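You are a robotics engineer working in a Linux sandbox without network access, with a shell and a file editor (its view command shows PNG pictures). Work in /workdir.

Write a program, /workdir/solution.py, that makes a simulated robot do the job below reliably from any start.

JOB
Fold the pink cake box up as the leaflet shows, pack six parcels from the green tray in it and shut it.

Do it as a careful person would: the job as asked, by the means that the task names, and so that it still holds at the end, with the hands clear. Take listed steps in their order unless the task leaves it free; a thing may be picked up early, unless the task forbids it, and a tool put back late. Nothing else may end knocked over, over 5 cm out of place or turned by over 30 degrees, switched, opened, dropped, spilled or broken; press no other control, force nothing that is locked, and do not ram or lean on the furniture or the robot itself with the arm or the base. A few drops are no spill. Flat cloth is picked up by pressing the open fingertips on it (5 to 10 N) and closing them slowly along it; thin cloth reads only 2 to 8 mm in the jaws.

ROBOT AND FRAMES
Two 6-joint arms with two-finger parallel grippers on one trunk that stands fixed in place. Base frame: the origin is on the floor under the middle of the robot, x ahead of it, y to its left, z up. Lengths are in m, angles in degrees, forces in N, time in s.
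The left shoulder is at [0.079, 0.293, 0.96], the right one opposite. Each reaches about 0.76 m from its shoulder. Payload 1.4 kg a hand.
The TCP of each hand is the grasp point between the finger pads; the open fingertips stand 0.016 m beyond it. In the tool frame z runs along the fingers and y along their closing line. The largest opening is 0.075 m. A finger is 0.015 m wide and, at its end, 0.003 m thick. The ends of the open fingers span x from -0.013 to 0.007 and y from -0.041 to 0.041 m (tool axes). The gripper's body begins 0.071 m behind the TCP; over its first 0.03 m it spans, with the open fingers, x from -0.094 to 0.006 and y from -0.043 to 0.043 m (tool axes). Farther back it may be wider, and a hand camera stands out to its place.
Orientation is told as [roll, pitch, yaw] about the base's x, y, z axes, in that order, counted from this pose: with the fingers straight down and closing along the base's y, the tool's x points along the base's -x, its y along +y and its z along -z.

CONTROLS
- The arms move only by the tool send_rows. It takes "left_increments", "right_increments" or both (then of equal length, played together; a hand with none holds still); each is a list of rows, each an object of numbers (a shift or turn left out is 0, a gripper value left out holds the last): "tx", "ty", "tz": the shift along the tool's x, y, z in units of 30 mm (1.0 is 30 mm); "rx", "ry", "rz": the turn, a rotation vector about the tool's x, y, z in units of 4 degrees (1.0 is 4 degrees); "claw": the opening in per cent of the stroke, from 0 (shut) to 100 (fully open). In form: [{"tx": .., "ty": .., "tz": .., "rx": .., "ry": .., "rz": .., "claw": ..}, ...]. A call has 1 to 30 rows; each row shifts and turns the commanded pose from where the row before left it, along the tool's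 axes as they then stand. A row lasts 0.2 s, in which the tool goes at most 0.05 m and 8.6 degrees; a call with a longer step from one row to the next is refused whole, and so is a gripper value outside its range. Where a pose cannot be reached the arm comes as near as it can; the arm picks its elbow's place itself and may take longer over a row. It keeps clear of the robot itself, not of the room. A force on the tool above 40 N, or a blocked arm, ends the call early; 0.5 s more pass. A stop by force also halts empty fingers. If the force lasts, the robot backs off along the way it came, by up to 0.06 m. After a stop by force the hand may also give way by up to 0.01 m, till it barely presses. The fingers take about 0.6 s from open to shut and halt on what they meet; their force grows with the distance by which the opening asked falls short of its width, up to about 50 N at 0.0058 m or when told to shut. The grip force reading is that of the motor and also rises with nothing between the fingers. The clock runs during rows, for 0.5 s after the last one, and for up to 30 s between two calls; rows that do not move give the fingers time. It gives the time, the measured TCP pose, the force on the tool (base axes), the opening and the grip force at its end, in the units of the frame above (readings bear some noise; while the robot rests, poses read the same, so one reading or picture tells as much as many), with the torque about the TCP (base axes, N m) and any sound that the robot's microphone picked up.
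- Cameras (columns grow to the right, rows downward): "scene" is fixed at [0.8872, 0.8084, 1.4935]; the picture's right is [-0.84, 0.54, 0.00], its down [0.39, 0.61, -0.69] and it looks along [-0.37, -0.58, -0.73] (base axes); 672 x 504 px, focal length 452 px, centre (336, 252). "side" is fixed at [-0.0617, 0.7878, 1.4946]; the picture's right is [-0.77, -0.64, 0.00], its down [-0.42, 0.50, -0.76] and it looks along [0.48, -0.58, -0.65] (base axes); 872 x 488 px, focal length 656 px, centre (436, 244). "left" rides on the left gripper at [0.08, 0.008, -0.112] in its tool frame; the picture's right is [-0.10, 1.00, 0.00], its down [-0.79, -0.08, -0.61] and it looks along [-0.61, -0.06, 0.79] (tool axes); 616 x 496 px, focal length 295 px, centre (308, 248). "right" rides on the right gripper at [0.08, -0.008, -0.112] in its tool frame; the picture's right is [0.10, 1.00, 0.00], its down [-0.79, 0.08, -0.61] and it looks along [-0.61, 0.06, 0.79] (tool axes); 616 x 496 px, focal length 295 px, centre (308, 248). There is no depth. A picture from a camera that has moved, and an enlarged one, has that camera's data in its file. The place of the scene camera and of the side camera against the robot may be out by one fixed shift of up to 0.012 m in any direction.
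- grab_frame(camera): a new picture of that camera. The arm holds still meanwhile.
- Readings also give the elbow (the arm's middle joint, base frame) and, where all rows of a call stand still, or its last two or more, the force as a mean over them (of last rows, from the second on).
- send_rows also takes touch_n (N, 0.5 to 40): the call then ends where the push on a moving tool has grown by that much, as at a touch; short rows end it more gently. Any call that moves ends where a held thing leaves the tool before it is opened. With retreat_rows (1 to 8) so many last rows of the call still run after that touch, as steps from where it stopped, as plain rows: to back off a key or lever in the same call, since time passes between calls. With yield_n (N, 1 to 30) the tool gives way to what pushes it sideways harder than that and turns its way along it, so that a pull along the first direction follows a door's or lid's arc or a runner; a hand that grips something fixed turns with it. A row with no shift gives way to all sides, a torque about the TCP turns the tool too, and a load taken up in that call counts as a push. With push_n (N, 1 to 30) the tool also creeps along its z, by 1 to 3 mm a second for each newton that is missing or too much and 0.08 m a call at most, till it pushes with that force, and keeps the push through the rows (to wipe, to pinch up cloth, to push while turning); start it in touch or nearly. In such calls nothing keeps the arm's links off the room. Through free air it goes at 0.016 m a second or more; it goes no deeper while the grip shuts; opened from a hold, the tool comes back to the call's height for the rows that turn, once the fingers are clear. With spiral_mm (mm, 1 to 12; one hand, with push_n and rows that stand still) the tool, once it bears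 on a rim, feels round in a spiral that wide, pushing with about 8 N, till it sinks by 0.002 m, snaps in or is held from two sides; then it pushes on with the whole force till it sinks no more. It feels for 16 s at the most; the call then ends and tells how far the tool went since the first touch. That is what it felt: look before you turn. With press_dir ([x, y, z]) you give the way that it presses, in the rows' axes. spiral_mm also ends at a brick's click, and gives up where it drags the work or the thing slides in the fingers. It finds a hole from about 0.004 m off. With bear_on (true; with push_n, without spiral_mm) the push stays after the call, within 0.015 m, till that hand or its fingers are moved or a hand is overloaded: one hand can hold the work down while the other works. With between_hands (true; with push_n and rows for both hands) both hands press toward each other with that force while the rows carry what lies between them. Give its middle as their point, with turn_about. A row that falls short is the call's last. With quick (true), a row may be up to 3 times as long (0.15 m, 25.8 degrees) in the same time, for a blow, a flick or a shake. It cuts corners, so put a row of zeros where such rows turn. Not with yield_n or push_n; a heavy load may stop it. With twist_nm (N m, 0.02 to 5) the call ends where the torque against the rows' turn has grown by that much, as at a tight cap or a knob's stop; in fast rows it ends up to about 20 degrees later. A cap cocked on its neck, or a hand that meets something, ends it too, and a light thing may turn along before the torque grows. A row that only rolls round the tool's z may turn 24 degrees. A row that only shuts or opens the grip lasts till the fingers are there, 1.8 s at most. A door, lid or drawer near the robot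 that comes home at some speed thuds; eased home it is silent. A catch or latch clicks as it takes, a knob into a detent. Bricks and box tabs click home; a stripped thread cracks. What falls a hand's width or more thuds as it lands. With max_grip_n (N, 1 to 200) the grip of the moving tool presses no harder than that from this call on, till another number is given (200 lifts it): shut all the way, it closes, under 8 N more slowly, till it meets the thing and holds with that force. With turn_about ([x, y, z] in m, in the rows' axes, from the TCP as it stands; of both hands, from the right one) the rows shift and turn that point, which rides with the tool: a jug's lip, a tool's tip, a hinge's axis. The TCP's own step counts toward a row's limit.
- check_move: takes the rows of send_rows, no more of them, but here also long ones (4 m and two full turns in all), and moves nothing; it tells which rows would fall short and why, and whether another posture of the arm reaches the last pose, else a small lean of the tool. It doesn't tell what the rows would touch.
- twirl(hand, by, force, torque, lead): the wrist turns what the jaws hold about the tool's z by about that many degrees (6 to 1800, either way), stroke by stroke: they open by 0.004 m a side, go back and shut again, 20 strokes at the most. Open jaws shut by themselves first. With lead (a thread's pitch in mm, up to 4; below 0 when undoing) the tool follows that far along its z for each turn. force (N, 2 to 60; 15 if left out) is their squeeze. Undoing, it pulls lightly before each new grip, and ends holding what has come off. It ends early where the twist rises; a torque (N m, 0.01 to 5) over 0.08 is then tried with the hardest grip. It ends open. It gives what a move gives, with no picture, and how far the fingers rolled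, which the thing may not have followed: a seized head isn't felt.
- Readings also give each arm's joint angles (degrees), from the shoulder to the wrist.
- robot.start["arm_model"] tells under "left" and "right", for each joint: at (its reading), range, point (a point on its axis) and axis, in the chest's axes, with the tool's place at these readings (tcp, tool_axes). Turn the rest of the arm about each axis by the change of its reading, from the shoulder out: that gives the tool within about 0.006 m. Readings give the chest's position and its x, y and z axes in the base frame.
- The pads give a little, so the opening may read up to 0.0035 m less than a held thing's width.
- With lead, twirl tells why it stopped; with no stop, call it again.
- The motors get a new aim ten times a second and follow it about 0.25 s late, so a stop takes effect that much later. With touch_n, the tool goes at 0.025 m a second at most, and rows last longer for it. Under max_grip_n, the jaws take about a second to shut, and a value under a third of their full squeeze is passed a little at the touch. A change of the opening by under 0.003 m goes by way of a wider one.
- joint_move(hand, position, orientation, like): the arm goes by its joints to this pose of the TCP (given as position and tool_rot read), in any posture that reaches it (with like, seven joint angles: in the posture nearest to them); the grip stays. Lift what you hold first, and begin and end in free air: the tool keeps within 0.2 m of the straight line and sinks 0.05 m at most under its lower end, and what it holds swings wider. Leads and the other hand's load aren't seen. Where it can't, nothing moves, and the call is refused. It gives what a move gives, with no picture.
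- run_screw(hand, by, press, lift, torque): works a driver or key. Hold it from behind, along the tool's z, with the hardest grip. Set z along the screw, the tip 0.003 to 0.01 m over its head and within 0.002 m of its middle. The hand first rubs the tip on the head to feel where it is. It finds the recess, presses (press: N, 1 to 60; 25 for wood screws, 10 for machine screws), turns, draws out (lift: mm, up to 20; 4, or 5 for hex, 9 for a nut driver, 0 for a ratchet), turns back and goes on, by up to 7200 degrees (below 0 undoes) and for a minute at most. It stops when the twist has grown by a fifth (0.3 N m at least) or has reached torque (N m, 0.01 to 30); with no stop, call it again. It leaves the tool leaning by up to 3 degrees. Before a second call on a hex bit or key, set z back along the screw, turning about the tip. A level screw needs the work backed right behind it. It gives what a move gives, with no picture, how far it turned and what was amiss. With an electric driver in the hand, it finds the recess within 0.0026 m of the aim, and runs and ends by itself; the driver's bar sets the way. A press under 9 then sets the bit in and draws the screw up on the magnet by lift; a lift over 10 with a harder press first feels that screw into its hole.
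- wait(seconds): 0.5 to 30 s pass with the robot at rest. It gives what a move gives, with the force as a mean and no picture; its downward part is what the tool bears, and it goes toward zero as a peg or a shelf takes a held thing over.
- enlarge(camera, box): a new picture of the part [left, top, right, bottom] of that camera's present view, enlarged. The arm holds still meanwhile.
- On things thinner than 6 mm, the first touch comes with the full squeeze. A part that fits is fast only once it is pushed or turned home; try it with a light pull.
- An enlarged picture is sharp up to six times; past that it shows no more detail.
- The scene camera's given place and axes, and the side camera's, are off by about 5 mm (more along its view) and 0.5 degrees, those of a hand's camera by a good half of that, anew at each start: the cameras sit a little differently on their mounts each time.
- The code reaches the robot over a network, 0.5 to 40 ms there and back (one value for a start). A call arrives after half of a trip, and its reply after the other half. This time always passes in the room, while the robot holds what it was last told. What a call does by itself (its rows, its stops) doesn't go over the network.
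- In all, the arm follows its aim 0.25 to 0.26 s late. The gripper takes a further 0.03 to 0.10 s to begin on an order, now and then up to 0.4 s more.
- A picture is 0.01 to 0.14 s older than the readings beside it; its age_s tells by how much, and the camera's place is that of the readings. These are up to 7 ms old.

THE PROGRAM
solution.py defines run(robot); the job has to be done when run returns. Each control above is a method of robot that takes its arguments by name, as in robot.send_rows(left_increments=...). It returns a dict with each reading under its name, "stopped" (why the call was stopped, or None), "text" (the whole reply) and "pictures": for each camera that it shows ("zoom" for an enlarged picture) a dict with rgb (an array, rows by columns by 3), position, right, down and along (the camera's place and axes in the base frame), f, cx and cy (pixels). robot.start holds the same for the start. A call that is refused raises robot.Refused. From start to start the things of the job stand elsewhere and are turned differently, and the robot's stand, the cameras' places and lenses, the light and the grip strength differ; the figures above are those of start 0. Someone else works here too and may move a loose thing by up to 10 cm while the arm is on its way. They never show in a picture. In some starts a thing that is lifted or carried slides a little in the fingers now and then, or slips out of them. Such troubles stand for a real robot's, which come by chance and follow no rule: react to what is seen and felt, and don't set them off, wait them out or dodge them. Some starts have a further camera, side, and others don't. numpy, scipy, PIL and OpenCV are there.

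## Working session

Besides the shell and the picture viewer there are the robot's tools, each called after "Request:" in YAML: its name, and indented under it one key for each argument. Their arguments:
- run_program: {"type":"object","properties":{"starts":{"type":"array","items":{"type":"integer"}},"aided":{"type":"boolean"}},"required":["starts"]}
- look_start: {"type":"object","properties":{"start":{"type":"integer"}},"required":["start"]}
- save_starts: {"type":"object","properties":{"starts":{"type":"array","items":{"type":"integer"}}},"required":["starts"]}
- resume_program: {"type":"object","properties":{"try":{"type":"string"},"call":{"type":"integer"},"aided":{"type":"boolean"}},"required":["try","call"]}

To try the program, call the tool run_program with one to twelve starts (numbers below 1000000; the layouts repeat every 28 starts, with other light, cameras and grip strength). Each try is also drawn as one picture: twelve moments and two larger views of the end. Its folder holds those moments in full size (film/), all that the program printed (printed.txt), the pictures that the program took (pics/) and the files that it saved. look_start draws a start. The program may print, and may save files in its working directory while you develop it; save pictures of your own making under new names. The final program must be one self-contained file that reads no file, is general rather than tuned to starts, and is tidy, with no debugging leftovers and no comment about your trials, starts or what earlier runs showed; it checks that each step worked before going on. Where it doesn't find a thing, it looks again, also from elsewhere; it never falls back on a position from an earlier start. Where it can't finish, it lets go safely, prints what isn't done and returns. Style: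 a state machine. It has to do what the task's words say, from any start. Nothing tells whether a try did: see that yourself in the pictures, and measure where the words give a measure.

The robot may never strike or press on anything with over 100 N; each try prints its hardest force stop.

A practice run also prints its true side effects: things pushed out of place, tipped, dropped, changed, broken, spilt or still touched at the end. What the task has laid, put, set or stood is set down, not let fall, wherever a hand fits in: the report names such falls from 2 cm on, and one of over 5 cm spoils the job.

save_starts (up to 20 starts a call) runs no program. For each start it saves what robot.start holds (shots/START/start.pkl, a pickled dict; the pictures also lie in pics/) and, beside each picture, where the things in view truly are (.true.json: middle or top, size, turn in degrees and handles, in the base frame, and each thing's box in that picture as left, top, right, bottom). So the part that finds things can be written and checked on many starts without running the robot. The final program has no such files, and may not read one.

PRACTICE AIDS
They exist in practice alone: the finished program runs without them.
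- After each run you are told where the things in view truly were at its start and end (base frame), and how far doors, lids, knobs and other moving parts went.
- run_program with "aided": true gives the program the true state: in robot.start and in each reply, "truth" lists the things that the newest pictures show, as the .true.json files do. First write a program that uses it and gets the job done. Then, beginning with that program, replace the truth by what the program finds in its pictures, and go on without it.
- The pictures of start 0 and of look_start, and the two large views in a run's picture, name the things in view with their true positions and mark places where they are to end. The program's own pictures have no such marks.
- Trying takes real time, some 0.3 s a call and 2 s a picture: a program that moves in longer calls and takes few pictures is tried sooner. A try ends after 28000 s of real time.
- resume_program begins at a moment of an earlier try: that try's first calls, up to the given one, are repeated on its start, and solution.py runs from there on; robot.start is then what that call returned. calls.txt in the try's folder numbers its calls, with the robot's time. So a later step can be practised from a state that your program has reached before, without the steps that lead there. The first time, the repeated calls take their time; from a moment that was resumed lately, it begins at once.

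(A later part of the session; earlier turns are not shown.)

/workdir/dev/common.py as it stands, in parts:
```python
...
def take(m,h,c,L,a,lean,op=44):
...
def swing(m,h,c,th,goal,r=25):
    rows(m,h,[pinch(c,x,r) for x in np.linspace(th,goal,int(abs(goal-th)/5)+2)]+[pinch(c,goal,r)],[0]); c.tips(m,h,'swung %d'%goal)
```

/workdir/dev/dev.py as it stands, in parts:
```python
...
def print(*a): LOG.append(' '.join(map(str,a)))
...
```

Request:
resume_program:
  try: "runs/022_start18"
  call: 46
  aided: true

```text
start 18: the program ran to its end; ended at 189 s after 49 calls; force stops 1, the hardest at 40 N; side effects: none; picture: runs/023_start18/film.png
truly, at the start (base frame, m): pink cake box middle [0.433, 0.112, 0.721], turned 5.0 degrees; parcel middle [0.474, -0.32, 0.733], turned 89.0 degrees; pink cake box inside top [0.433, 0.114, 0.723], turned 5.0 degrees; parcel middle [0.481, -0.227, 0.733], turned 82.0 degrees; parcel middle [0.396, -0.315, 0.733], turned 84.0 degrees; parcel middle [0.403, -0.221, 0.733], turned 91.0 degrees; parcel middle [0.318, -0.309, 0.733], turned 88.0 degrees; parcel middle [0.325, -0.215, 0.733], turned 83.0 degrees; pink cake box left front ear middle [0.324, -0.01, 0.721], turned to -0.0 degrees (shut 90.0, open 0.0); pink cake box left side middle [0.315, 0.102, 0.721], turned to 0.0 degrees (shut 90.0, open 0.0); pink cake box front wall middle [0.443, 0.001, 0.721], turned to -0.0 degrees (shut 90.0, open 0.0); pink cake box wall top middle [0.445, -0.026, 0.721], turned to -0.0 degrees (shut 90.0, open 0.0); pink cake box inner wall middle [0.448, -0.054, 0.721], turned to -0.0 degrees (shut 90.0, open 0.0); pink cake box left back ear middle [0.305, 0.212, 0.721], turned to 0.0 degrees (shut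 90.0, open 0.0); green tray middle [0.399, -0.268, 0.726], turned 86.0 degrees; pink cake box back wall middle [0.424, 0.223, 0.721], turned to -0.0 degrees (shut 90.0, open 0.0)
truly, at the end (base frame, m): pink cake box middle [0.435, 0.118, 0.721], turned 4.0 degrees; parcel middle [0.474, -0.32, 0.733], turned 89.0 degrees; pink cake box inside top [0.435, 0.12, 0.723], turned 4.0 degrees; parcel middle [0.481, -0.227, 0.733], turned 82.0 degrees; parcel middle [0.396, -0.315, 0.733], turned 84.0 degrees; parcel middle [0.403, -0.221, 0.733], turned 91.0 degrees; parcel middle [0.318, -0.309, 0.733], turned 88.0 degrees; parcel middle [0.325, -0.215, 0.733], turned 83.0 degrees; pink cake box left side middle [0.333, 0.112, 0.745], turned to 71.9 degrees (shut 90.0, open 0.0); pink cake box left front ear middle [0.34, -0.001, 0.745], turned to 0.0 degrees (shut 90.0, open 0.0); pink cake box left back ear middle [0.326, 0.222, 0.745], turned to 0.1 degrees (shut 90.0, open 0.0); pink cake box front wall middle [0.442, 0.007, 0.722], turned to 0.2 degrees (shut 90.0, open 0.0); pink cake box back wall middle [0.428, 0.229, 0.722], turned to 0.0 degrees (shut 90.0, open 0.0); pink cake box wall top middle [0.444, -0.021, 0.722], turned to -0.0 degrees (shut 90.0, open 0.0); pink cake box inner wall middle [0.446, -0.048, 0.722], turned to -0.0 degrees (shut 90.0, open 0.0); pink cake box right side middle [0.554, 0.126, 0.722], turned to 0.3 degrees (shut 90.0, open 0.0)
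truly, parts that move: pink cake box left front ear turns from 90 (shut) to 0 (open) degrees: -0 at the start, -0 to -0 on the way, 0 at the end; pink cake box left side turns from 90 (shut) to 0 (open) degrees: 0 at the start, 0 to 121.9 on the way, 71.9 at the end; pink cake box front wall turns from 90 (shut) to 0 (open) degrees: -0 at the start, -0 to 0.2 on the way, 0.2 at the end; pink cake box wall top turns from 90 (shut) to 0 (open) degrees: -0 at the start, -0 to -0 on the way, -0 at the end; pink cake box inner wall turns from 90 (shut) to 0 (open) degrees: -0 at the start, -0 to -0 on the way, -0 at the end; pink cake box left back ear turns from 90 (shut) to 0 (open) degrees: 0 at the start, 0 to 0.1 on the way, 0.1 at the end; pink cake box back wall turns from 90 (shut) to 0 (open) degrees: -0 at the start, -0 to 0.1 on the way, 0 at the end; pink cake box left lid wing turns from 90 (shut) to 0 (open) degrees: 0 at the start, 0 to 0.1 on the way, 0.1 at the end
```

```bash
cd /workdir; ./p
```

```text
/workdir/runs/023_start18
(np.float64(0.9444444444444444), np.int64(126)) [0.42 0.11 0.72] 23.075959583352546
   49 l around A [ 3.6 28.5] [38.9  2.4] s 8.3 tilt -36.5 F [ 7.9 11. ] w 0.0439 0.3 ls=23.5 
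   50 l touch A [20.7 13.2] [32.6  4.2] s 1.8 tilt -37.2 F [-1.2  3.9] w 0.0149 0.4 ls=18.1 
   51 l pinched A [13.1 26.9] [16.5 24.2] s 3.2 tilt -38.6 F [ 0.8 -1.5] w 0.0043 14.1 ls=41.5 
   52 l swung 90 A [-18.9  36.6] [-16.6  36.4] s -0.9 tilt -3.5 F [-1.  11.7] w 0.0023 51.8 ls=84.2 
53 90 ls=84.2 | [([0.451, 0.115, 0.721], 6.0, 0)]
   54 l swung 55 A [ 9.4 31. ] [11.  29.8] s -1.1 tilt -35.9 F [-0.8  6.2] w 0.002 51.7 ls=53.4 
   55 l open A [-10.5  43.7] [38.6  9.7] s 0.1 tilt -34.8 F [-0.2  2. ] w 0.0597 0.1 ls=41.7 
[0.439, 0.111, 0.721] 4.0 ls=41.7 | [([0.439, 0.111, 0.721], 4.0, 0)]
(np.float64(0.9080459770114943), np.int64(261)) [0.43 0.11 0.72] 41.37733266794517
   58 l around A [-13.4  33.5] [21.3  7.2] s 3.2 tilt -37.2 F [0.1 1.4] w 0.0436 0.1 ls=41.7 
   59 l touch A [ 8.  16.1] [15.2 10.4] s 1.9 tilt -38.3 F [-0.8  1.9] w 0.0092 0.1 ls=38.5 
   60 l pinched A [ 5.3 19. ] [ 6.9 17.8] s 2.6 tilt -39.0 F [-0.2  0. ] w 0.002 51.9 ls=50.6 
   61 l swung 90 A [-13.3  22.6] [-11.3  22.5] s 1.5 tilt -2.4 F [1.1 6. ] w 0.002 52.1 ls=86.8 
   62 l held A [-13.1  22.6] [-11.1  22.6] s 1.4 tilt -2.3 F [0.6 6.6] w 0.002 52.1 ls=86.9 
63 90 ls=86.9 | [([0.454, 0.113, 0.721], 5.0, 0)]
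   64 l swung 55 A [ 5.5 19.7] [ 7.2 18.6] s 1.4 tilt -34.7 F [-1.6  3.6] w 0.002 51.9 ls=54.9 
   65 l open A [-17.   35.8] [31.8  1.6] s 3.5 tilt -35.1 F [0.5 3.9] w 0.0597 0.1 ls=50.0 
[0.447, 0.11, 0.721] 4.0 ls=50.0 | [([0.447, 0.11, 0.721], 4.0, 0)]
(np.float64(0.9078947368421053), np.int64(228)) [0.44 0.11 0.72] 50.005186775163224
   68 l around A [-19.2  37.8] [15.8 11.3] s 3.4 tilt -37.1 F [1.2 1.4] w 0.0439 0.0 ls=50.0 
   69 l touch A [ 5.1 19.5] [ 9.  16.4] s 1.7 tilt -38.0 F [-1.2  3.5] w 0.005 2.4 ls=46.1 
   70 l pinched A [ 4.1 20.2] [ 5.6 18.9] s 1.1 tilt -38.9 F [-0.4  4.1] w 0.002 52.1 ls=50.5 
   71 l swung 110 A [-23.4  22.6] [-21.4  23.1] s -0.5 tilt 17.2 F [-4.7 14.2] w 0.002 51.9 ls=106.4 
72 110 ls=106.4 | [([0.464, 0.112, 0.721], 5.0, 0)]
   73 l swung 65 A [ 5.3 22.6] [ 7.1 21.8] s 7.2 tilt -24.9 F [ 4.5 13.4] w 0.002 52.4 ls=64.7 
   74 l open A [-19.7  29.5] [34.8  5.1] s 2.9 tilt -24.2 F [1.4 4. ] w 0.0597 0.0 ls=56.0 
[0.451, 0.113, 0.721] 3.0 ls=56.0 | [([0.451, 0.113, 0.721], 3.0, 0)]
(np.float64(0.9517543859649122), np.int64(228)) [0.44 0.12 0.72] 55.5557728582384
   77 l around A [-21.7  35.1] [14.9 11.5] s 4.8 tilt -32.9 F [1.8 2. ] w 0.0436 0.0 ls=56.0 
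   78 l touch A [ 4.5 19. ] [ 8.7 16.2] s 2.2 tilt -34.2 F [-0.2  2.5] w 0.005 0.3 ls=51.8 
   79 l pinched A [ 3.7 19.1] [ 5.4 18. ] s 2.5 tilt -34.8 F [-0.4  2.9] w 0.002 52.1 ls=54.8 
   80 l swung 122 A [-15.2  18.1] [-13.5  19.1] s 1.5 tilt 31.9 F [2.5 5. ] w 0.002 52.4 ls=121.6 
81 122 ls=121.6 | [([0.453, 0.114, 0.721], 4.0, 0)]
   82 l swung 77 A [13.9 22. ] [15.9 21.6] s 9.7 tilt -9.1 F [ 2.8 19.7] w 0.002 51.9 ls=81.2 
   83 l open A [-24.4  23.4] [34.4 11.3] s 2.2 tilt -11.7 F [1.1 4.8] w 0.0601 0.0 ls=63.4 
[0.445, 0.115, 0.722] 4.0 ls=63.5 | [([0.445, 0.115, 0.722], 4.0, 0)]
(np.float64(0.8693467336683417), np.int64(199)) [0.44 0.12 0.72] 61.86282896349957
   86 l around A [-26.  33.] [13.8 14.4] s 3.1 tilt -25.1 F [2.2 2. ] w 0.0439 0.0 ls=63.4 
   87 l touch A [ 0.7 20.1] [ 5.1 17.8] s 0.8 tilt -26.9 F [0.4 2. ] w 0.005 0.5 ls=61.8 
   88 l pinched A [ 1.3 19.7] [ 3.1 18.8] s 0.4 tilt -27.2 F [-0.5  2.4] w 0.002 51.6 ls=62.6 
   89 l swung 122 A [-16.   17.2] [-14.3  18.2] s 1.3 tilt 31.7 F [1.4 5.9] w 0.002 52.4 ls=121.6 
   90 l held A [-14.8  17.3] [-13.1  18.4] s 1.5 tilt 32.1 F [0.2 5.2] w 0.002 52.0 ls=121.9 
91 122 ls=121.9 | [([0.449, 0.117, 0.721], 5.0, 0)]
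   92 l swung 77 A [12.1 21.4] [14.  21.1] s 9.3 tilt -9.7 F [ 3.9 16.6] w 0.002 52.0 ls=80.8 
   93 l open A [-24.6  24.2] [34.5 12. ] s 2.2 tilt -11.7 F [1.1 3.5] w 0.0604 0.0 ls=71.9 
[0.435, 0.118, 0.721] 4.0 ls=71.9 | [([0.435, 0.118, 0.721], 4.0, 0)]
(np.float64(0.28), np.int64(200)) [0.44 0.12 0.72] 72.94179840234264
CHECK near 95
```

```bash
cd /workdir
python3 - <<'E'
import pickle,numpy as np
L=pickle.load(open(f'runs/023_start18/log.pkl','rb'))
for n,k,a,rep in L:
    if 'left_moment' in rep:
        print(n,[t['now'] for t in rep.get('truth',[]) if t['name'].endswith('left side')],rep['left_grip_width'],rep['left_ft_force'],rep['left_moment']) if rep['left_grip_width']<.003 or n in(55,56,65,66,83,84) else 0
E
```

```text
52 [84.2] 0.0023 [1.0, -0.3, 11.7] [0.13, -0.36, 0.28]
54 [53.4] 0.002 [0.9, -1.2, 6.2] [0.14, -0.1, 0.05]
55 [41.7] 0.0597 [0.5, 0.7, 1.9] [0.03, -0.02, -0.03]
56 [41.7] 0.0597 [1.2, 0.2, -1.4] [-0.06, -0.04, -0.04]
60 [50.6] 0.002 [0.3, 0.4, 0.4] [0.06, -0.16, 0.05]
61 [86.8] 0.002 [-1.2, 0.6, 6.0] [0.19, -0.24, 0.12]
62 [86.9] 0.002 [0.1, 0.4, 6.8] [0.08, -0.23, 0.11]
64 [54.9] 0.002 [1.6, 0.2, 3.6] [0.05, -0.03, 0.0]
65 [50.0] 0.0597 [-2.1, 3.7, 5.5] [-0.05, 0.1, -0.05]
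66 [50.0] 0.0601 [0.1, -0.9, -2.2] [-0.05, -0.01, 0.0]
70 [50.5] 0.002 [-0.2, 0.7, 4.7] [-0.12, -0.08, -0.02]
71 [106.4] 0.002 [4.8, -1.6, 14.2] [0.11, -0.23, 0.13]
73 [64.7] 0.002 [-4.4, -1.4, 13.4] [-0.02, -0.01, 0.02]
79 [54.8] 0.002 [0.6, -0.3, 1.7] [0.0, -0.05, 0.0]
80 [121.6] 0.002 [-2.6, 1.3, 5.0] [-0.11, -0.17, 0.1]
82 [81.2] 0.002 [-2.7, -1.1, 19.7] [-0.54, 0.15, -0.09]
83 [63.4] 0.0601 [-0.6, -1.7, 1.0] [0.0, 0.04, 0.03]
84 [63.5] 0.0601 [-0.1, -0.7, -1.5] [-0.04, -0.03, 0.05]
88 [62.6] 0.002 [0.6, 0.8, 2.2] [-0.1, -0.02, 0.02]
89 [121.6] 0.002 [-1.6, 2.1, 5.9] [-0.08, -0.17, 0.06]
90 [121.9] 0.002 [0.9, -0.6, 4.6] [-0.04, -0.18, -0.01]
92 [80.8] 0.002 [-3.8, -1.2, 16.6] [-0.38, 0.12, -0.08]
```

```bash
cd /workdir && ls -la . src dev && wc -l src/* dev/*
```

```text
.:
total 248
drwxr-xr-x  8 agent agent   4096 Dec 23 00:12 .
drwxr-xr-x 22 root  root    4096 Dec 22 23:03 ..
-rwxr-xr-x  1 agent agent     91 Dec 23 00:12 b
-rwxr-xr-x  1 agent agent    574 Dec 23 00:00 build.py
drwxr-xr-x  2 agent agent   4096 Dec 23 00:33 dev
-rwxr-xr-x  1 agent agent    222 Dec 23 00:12 p
drwxr-xr-x  2 agent agent   4096 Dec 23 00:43 pics
-rw-r--r--  1 agent agent    665 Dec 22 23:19 rect.py
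drwxr-xr-x 24 agent agent   4096 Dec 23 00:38 runs
-rw-r--r--  1 agent agent    524 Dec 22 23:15 sheet.py
drwxr-xr-x 30 agent agent   4096 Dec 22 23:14 shots
-rw-r--r--  1 agent agent 192503 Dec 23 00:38 solution.py
drwxr-xr-x  2 agent agent   4096 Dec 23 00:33 src
drwxr-xr-x  3 agent agent   4096 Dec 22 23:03 start0

dev:
total 100
drwxr-xr-x 2 agent agent 4096 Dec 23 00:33 .
drwxr-xr-x 8 agent agent 4096 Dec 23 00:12 ..
-rw-r--r-- 1 agent agent 1462 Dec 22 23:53 a1.py
-rw-r--r-- 1 agent agent 2345 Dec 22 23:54 a2.py
-rw-r--r-- 1 agent agent 1179 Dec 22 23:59 a3.py
-rw-r--r-- 1 agent agent  707 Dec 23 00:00 a4.py
-rw-r--r-- 1 agent agent 1159 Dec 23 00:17 a5.py
-rw-r--r-- 1 agent agent 1811 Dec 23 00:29 a6.py
-rw-r--r-- 1 agent agent 3569 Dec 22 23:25 base.py
-rw-r--r-- 1 agent agent 5672 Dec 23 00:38 common.py
-rw-r--r-- 1 agent agent 3986 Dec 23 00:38 dev.py
-rw-r--r-- 1 agent agent 1142 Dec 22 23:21 e1.py
-rw-r--r-- 1 agent agent 1830 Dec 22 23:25 e2.py
-rw-r--r-- 1 agent agent 1050 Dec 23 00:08 e3.py
-rw-r--r-- 1 agent agent  697 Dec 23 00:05 e4.py
-rw-r--r-- 1 agent agent 1682 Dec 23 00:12 e5.py
-rw-r--r-- 1 agent agent 2717 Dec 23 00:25 e6.py
-rw-r--r-- 1 agent agent  994 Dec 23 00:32 e7.py
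-rw-r--r-- 1 agent agent  915 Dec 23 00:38 e8.py
-rw-r--r-- 1 agent agent 2597 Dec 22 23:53 fit0.py
-rw-r--r-- 1 agent agent  757 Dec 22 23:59 lib.py
-rw-r--r-- 1 agent agent 3896 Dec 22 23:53 model.py
-rw-r--r-- 1 agent agent 6587 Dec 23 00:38 x.py

src:
total 48
drwxr-xr-x 2 agent agent  4096 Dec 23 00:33 .
drwxr-xr-x 8 agent agent  4096 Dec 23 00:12 ..
-rw-r--r-- 1 agent agent   908 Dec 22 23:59 1_basics.py
-rw-r--r-- 1 agent agent  3896 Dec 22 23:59 2_box.py
-rw-r--r-- 1 agent agent  6799 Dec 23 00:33 3_arm.py
-rw-r--r-- 1 agent agent 15792 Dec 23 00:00 4_sight.py
-rw-r--r-- 1 agent agent  6544 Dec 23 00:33 5_motion.py
   44 src/1_basics.py
   82 src/2_box.py
  135 src/3_arm.py
  296 src/4_sight.py
  138 src/5_motion.py
   25 dev/a1.py
   35 dev/a2.py
   19 dev/a3.py
   10 dev/a4.py
   19 dev/a5.py
   33 dev/a6.py
   74 dev/base.py
   88 dev/common.py
   63 dev/dev.py
   19 dev/e1.py
   31 dev/e2.py
   18 dev/e3.py
   10 dev/e4.py
   26 dev/e5.py
   39 dev/e6.py
   15 dev/e7.py
   14 dev/e8.py
   42 dev/fit0.py
   13 dev/lib.py
   82 dev/model.py
  102 dev/x.py
 1472 total
```

```bash
cd /workdir && cat src/1_basics.py src/2_box.py src/3_arm.py
```

```text
"""Fold the pink cake box, pack the six parcels and shut it."""
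import cv2
import numpy as np
from scipy.spatial.transform import Rotation

TABLE = 0.72
UP = np.array([0., 0., 1.])
FINGERS_DOWN = np.diag([-1., 1., -1.])


class Trouble(Exception):
    """A step did not turn out as it should."""


def unit(v):
    v = np.asarray(v, float)
    return v / np.linalg.norm(v)


def turn(vector):
    """Rotation matrix of a rotation vector."""
    return cv2.Rodrigues(np.asarray(vector, float))[0]


def turn_vector(matrix):
    return Rotation.from_matrix(matrix).as_rotvec()


def about(axis, degrees):
    return turn(unit(axis) * np.radians(degrees))


def nearest_rotation(matrix):
    u, _, v = np.linalg.svd(matrix)
    return u @ v


def cross(a, b):
    return a[..., [1, 2, 0]] * b[..., [2, 0, 1]] - a[..., [2, 0, 1]] * b[..., [1, 2, 0]]


def mm(*values):
    return np.array(values, float) / 1000


# ---------------------------------------------------------------- the box
CARD = 0.003


def _mirror(outline):
    return [(-x, y) for x, y in outline[::-1]]


def _both(half):
    return half + _mirror(half)


def _panels():
    """name -> (parent, a point of the hinge, outward direction, outline); flat, in mm."""
    side = [(94.55, -83.2), (143.6, -83.2), (143.6, 83.2), (94.55, 83.2)]
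    front_ear = [(97.5, -142), (131.7, -142), (141.7, -122.5), (141.7, -83.2), (97.5, -83.2)]
    back_ear = [(97.5, 83.2), (141.7, 83.2), (141.7, 119.7), (132, 139), (97.5, 139)]
    wing = [(90, 142), (99.5, 144.6), (107, 150), (114.8, 158.7), (123, 172), (131, 187),
            (131, 275), (90, 290.5)]
    panels = {
        'floor': (None, (0, 0), (0, 1), _both([(94.55, -86.6), (94.55, 86.6)])),
        'front': ('floor', (0, -86.6), (0, -1), _both([(96, -135.7), (96, -91), (94.55, -86.6)])),
        'rim': ('front', (0, -135.7), (0, -1), _both([(92, -142.3), (92, -135.7)])),
        'inner': ('rim', (0, -142.3), (0, -1),
                  _both([(34.6, -188), (36, -191), (68, -191), (69.3, -188), (89.2, -188), (91.7, -142.3)])),
        'back': ('floor', (0, 86.6), (0, 1), _both([(94.5, 86.6), (94.5, 136)])),
        'lid': ('back', (0, 136), (0, 1), _both([(90.3, 136), (90.3, 298)])),
        'tuck': ('lid', (0, 298), (0, 1), _both([(85.3, 298), (74, 338)])),
    }
    for name, sign, flip in (('far', 1, list), ('near', -1, _mirror)):
        panels[name] = ('floor', (sign * 94.55, 0), (sign, 0), flip(side))
        panels[name + ' front ear'] = (name, (0, -83.2), (0, -1), flip(front_ear))
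        panels[name + ' back ear'] = (name, (0, 83.2), (0, 1), flip(back_ear))
        panels[name + ' wing'] = ('lid', (sign * 90, 0), (sign, 0), flip(wing))
    return {name: (parent, np.array([*hinge, 0]) / 1000, np.array([*out, 0.]), np.array(outline) / 1000)
            for name, (parent, hinge, out, outline) in panels.items()}


PANELS = _panels()
SLOTS = [np.array(o) / 1000 for s in ([(33.8, -81.8), (33.8, -77.1), (70.3, -77.1), (70.3, -81.8)],)
         for o in (s, _mirror(s))]


def inside(outline, points):
    """Which of the points lie within the polygon."""
    x, y = points[:, 0, None], points[:, 1, None]
    (x0, y0), (x1, y1) = outline.T, np.roll(outline, -1, 0).T
    crosses = ((y0 > y) != (y1 > y)) & (x < x0 + (y - y0) * (x1 - x0) / (y1 - y0 + 1e-12))
    return crosses.sum(1) % 2 == 1


def _edge_samples(spacing=0.004):
    """Points along the cut edges: their panel, place and outward normal in the flat blank."""
    owner, place, normal = [], [], []
    for index, (name, (_, _, _, outline)) in enumerate(PANELS.items()):
        for loop in [outline] + (SLOTS if name == 'floor' else []):
            for a, b in zip(loop, np.roll(loop, -1, 0)):
                count = int(np.linalg.norm(b - a) / spacing)
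                out = unit([(b - a)[1], (a - b)[0]])
                for t in (np.arange(count) + 0.5) / max(count, 1):
                    point = a + t * (b - a)
                    beyond = (point + 0.0008 * out)[None]
                    if loop is not outline or not any(inside(p[3], beyond)[0] for p in PANELS.values()):
                        owner.append(index), place.append([*point, 0]), normal.append([*out, 0])
    return np.array(owner), np.array(place), np.array(normal)


EDGE_OWNER, EDGE_PLACE, EDGE_NORMAL = _edge_samples()


def panel_frames(angles):
    """Turn and shift of each panel from the flat blank to the box's frame."""
    frames = {}
    for name, (parent, hinge, out, _) in PANELS.items():
        if parent is None:
            frames[name] = np.eye(3), np.zeros(3)
            continue
        turn, shift = frames[parent]
        fold = turn @ cv2.Rodrigues(np.array([out[1], -out[0], 0]) * np.radians(angles.get(name, 0.)))[0]
        frames[name] = fold, turn @ hinge + shift - fold @ hinge
    return frames


# ---------------------------------------------------------------- the arms
FINGERTIP = 0.016
STROKE = 0.075
JOINTS = [0, 1, 3, 4, 5, 6]
# The errors of an arm: a small turn and shift ahead of each joint, each joint's sag per N m,
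# and the turn and shift of the camera on its mount.
ARM_ERRORS = 48
SAG, MOUNT = slice(36, 42), slice(42, 48)
USUAL_SAG = np.radians([0, 0.03, 0.05, 0.5, 0.6, 0])
MOTOR_GIVE = np.radians([0.17, 0.17, 0.14, 3.0, 3.0, 4.5])


def finger_points(side, opening):
    """Corners of a finger in the tool's frame."""
    profile = mm((6, 16, 3), (-7, 16, 3), (6, -14, 8), (-33, -14, 7), (6, -53, 24), (-65, -40, 14),
                 (-94, -48, 22), (-94, -66, 22), (6, -66, 24))
    return np.array([(x, side * (opening / 2 + y), z) for x, z, thick in profile for y in (0, thick)])


def block_points(low, high):
    return mm(*[(x, y, z) for x in (low[0], high[0]) for y in (low[1], high[1]) for z in (low[2], high[2])])


PALM = block_points((-96, -45, -85), (7, 45, -63))
WRIST = block_points((-92, -30, -190), (-14, 30, -85))
STALK = block_points((-20, -20, -134), (100, 20, -98))


class Arm:
    """Kinematics of one arm, as its motors read it and as it truly stands."""

    def __init__(self, name, start, errors):
        model, chest = start['arm_model'][name], np.round(start['chest position'], 3)
        self.name, self.errors = name, errors
        self.home = np.radians(model['at'])[JOINTS]
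        self.limits = np.radians(model['range'])[JOINTS]
        self.points = np.array(model['point'])[JOINTS] + chest
        self.axes = np.array([unit(a) for a in np.array(model['axis'])[JOINTS]])
        self.tcp = np.array(model['tcp']) + chest
        self.tool = nearest_rotation(np.array(model['tool_axes']).T)
        self.read(start)
        self.command = self.reading

    def error_spread(self):
        spread = np.zeros(ARM_ERRORS)
        for i, axis in enumerate(self.axes):
            spread[6 * i:6 * i + 6] = [np.radians(0.3)] * 3 + [0.0008] * 3
        spread[:6] = [np.radians(1.0)] * 3 + [0.003] * 3
        spread[SAG] = np.radians([1e-3, 0.05, 0.15, 0.3, 0.3, 0.1])
        spread[MOUNT] = [np.radians(0.35)] * 3 + [0.004] * 3
        cover = np.diag(spread ** 2)
        for i, axis in enumerate(self.axes):
            cover[6 * i:6 * i + 3, 6 * i:6 * i + 3] += np.outer(axis, axis) * np.radians(1.2 if i < 2 else 2.2) ** 2
        return cover

    def read(self, reply):
        name = self.name
        self.joints = np.radians(reply[name + '_joint angles'])[JOINTS]
        self.reading = (np.array(reply[name + '_position']),
                        Rotation.from_euler('xyz', reply[name + '_tool_rot'], degrees=True).as_matrix() @ FINGERS_DOWN)
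        self.opening = reply[name + '_grip_width']
        self.force = np.array(reply.get(name + '_mean force', reply[name + '_ft_force']))

    def chain(self, joints, errors=None):
        """TCP, tool axes, and for each joint its point, its axis and the axes of the link ahead of it."""
        links, points = np.zeros((6, 3, 3)), np.zeros((6, 3))
        axes, shift = np.eye(3), np.zeros(3)
        for i in range(6):
            links[i], points[i] = axes, axes @ self.points[i] + shift
            if errors is not None:
                points[i] += axes @ errors[6 * i + 3:6 * i + 6]
                axes = axes @ turn(errors[6 * i:6 * i + 3])
            axes = axes @ turn(self.axes[i] * (joints[i] - self.home[i]))
            shift = points[i] - axes @ self.points[i]
        return axes @ self.tcp + shift, axes @ self.tool, points, np.einsum('ijk,ik->ij', links, self.axes), links

    def weight_torques(self, joints):
        tcp, tool, points, axes, _ = self.chain(joints)
        centres = np.array([points[0], (points[1] + points[2]) / 2, (points[2] + points[3]) / 2,
                            points[4], points[5], tcp + tool @ mm(-40, 0, -100)])
        weights = 9.81 * np.array([0, 1.5, 1.0, 0.45, 0.4, 0.7])
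        levers = np.array([weights[i:] @ (centres[i:] - points[i]) for i in range(6)])
        return (cross(levers, -UP) * axes).sum(1)

    def true_chain(self, joints):
        return self.chain(joints + (USUAL_SAG + self.errors[SAG]) * self.weight_torques(joints), self.errors)

    def corrected(self, place, axes):
        """Where a frame on the hand truly is that the motors read at this place."""
        (read_tcp, read_tool), (tcp, tool) = self.chain(self.joints)[:2], self.true_chain(self.joints)[:2]
        change = tool @ read_tool.T
        return tcp + change @ (place - read_tcp), change @ axes

    @property
    def pose(self):
        return self.corrected(*self.reading)

    def solve(self, tcp, tool, seed=None, margin=3.):
        """Joint readings that bring the hand truly to this pose, or None."""
        low, high = self.limits[:, 0] + np.radians(margin), self.limits[:, 1] - np.radians(margin)
        if seed is None:
            swing = np.arctan2(*(tcp - self.points[0])[1::-1]) * self.axes[0, 2]
            roll = np.arctan2(-tool[1, 0], -tool[0, 0]) * self.axes[5, 2] + swing
            seed = np.array([swing, 0.7, 1.6, 0.8, 1.57, (roll + np.pi) % (2 * np.pi) - np.pi])
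        joints, last = np.clip(seed, low, high), np.inf
        for _ in range(40):
            place, axes, points, joint_axes, _ = self.true_chain(joints)
            miss = np.r_[tcp - place, 0.2 * turn_vector(tool @ axes.T)]
            size = np.linalg.norm(miss)
            if size < 1e-4:
                return joints
            if abs(last - size) < 2e-5:
                break
            slopes = np.vstack([cross(joint_axes, place - points).T, 0.2 * joint_axes.T])
            step = slopes.T @ np.linalg.solve(slopes @ slopes.T + 5e-5 * np.eye(6), miss)
            joints, last = np.clip(joints + step * min(1, 0.4 / np.abs(step).max()), low, high), size
        return None

    def pushing(self, joints, force, point):
        """Joint aims with which the soft arm, standing at these angles, pushes so at a point of the tool."""
        tcp, tool, points, axes, _ = self.true_chain(joints)
        return joints + (MOTOR_GIVE + USUAL_SAG) * (cross(axes, tcp + tool @ point - points) @ force)

    def hand_parts(self, opening=None):
        opening = self.opening if opening is None else opening
        return [finger_points(1, opening), finger_points(-1, opening), PALM, WRIST, STALK]

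    def bodies(self):
        """The arm as convex point clouds in the room, the hand's parts first."""
        tcp, tool, points = self.true_chain(self.joints)[:3]
        ball = np.vstack([np.eye(3), -np.eye(3), block_points((-600,) * 3, (600,) * 3)])
        links = [np.vstack([points[i] + 0.05 * ball, points[i + 1] + 0.05 * ball]) for i in range(1, 5)]
        return [tcp + part @ tool.T for part in self.hand_parts()] + links
```

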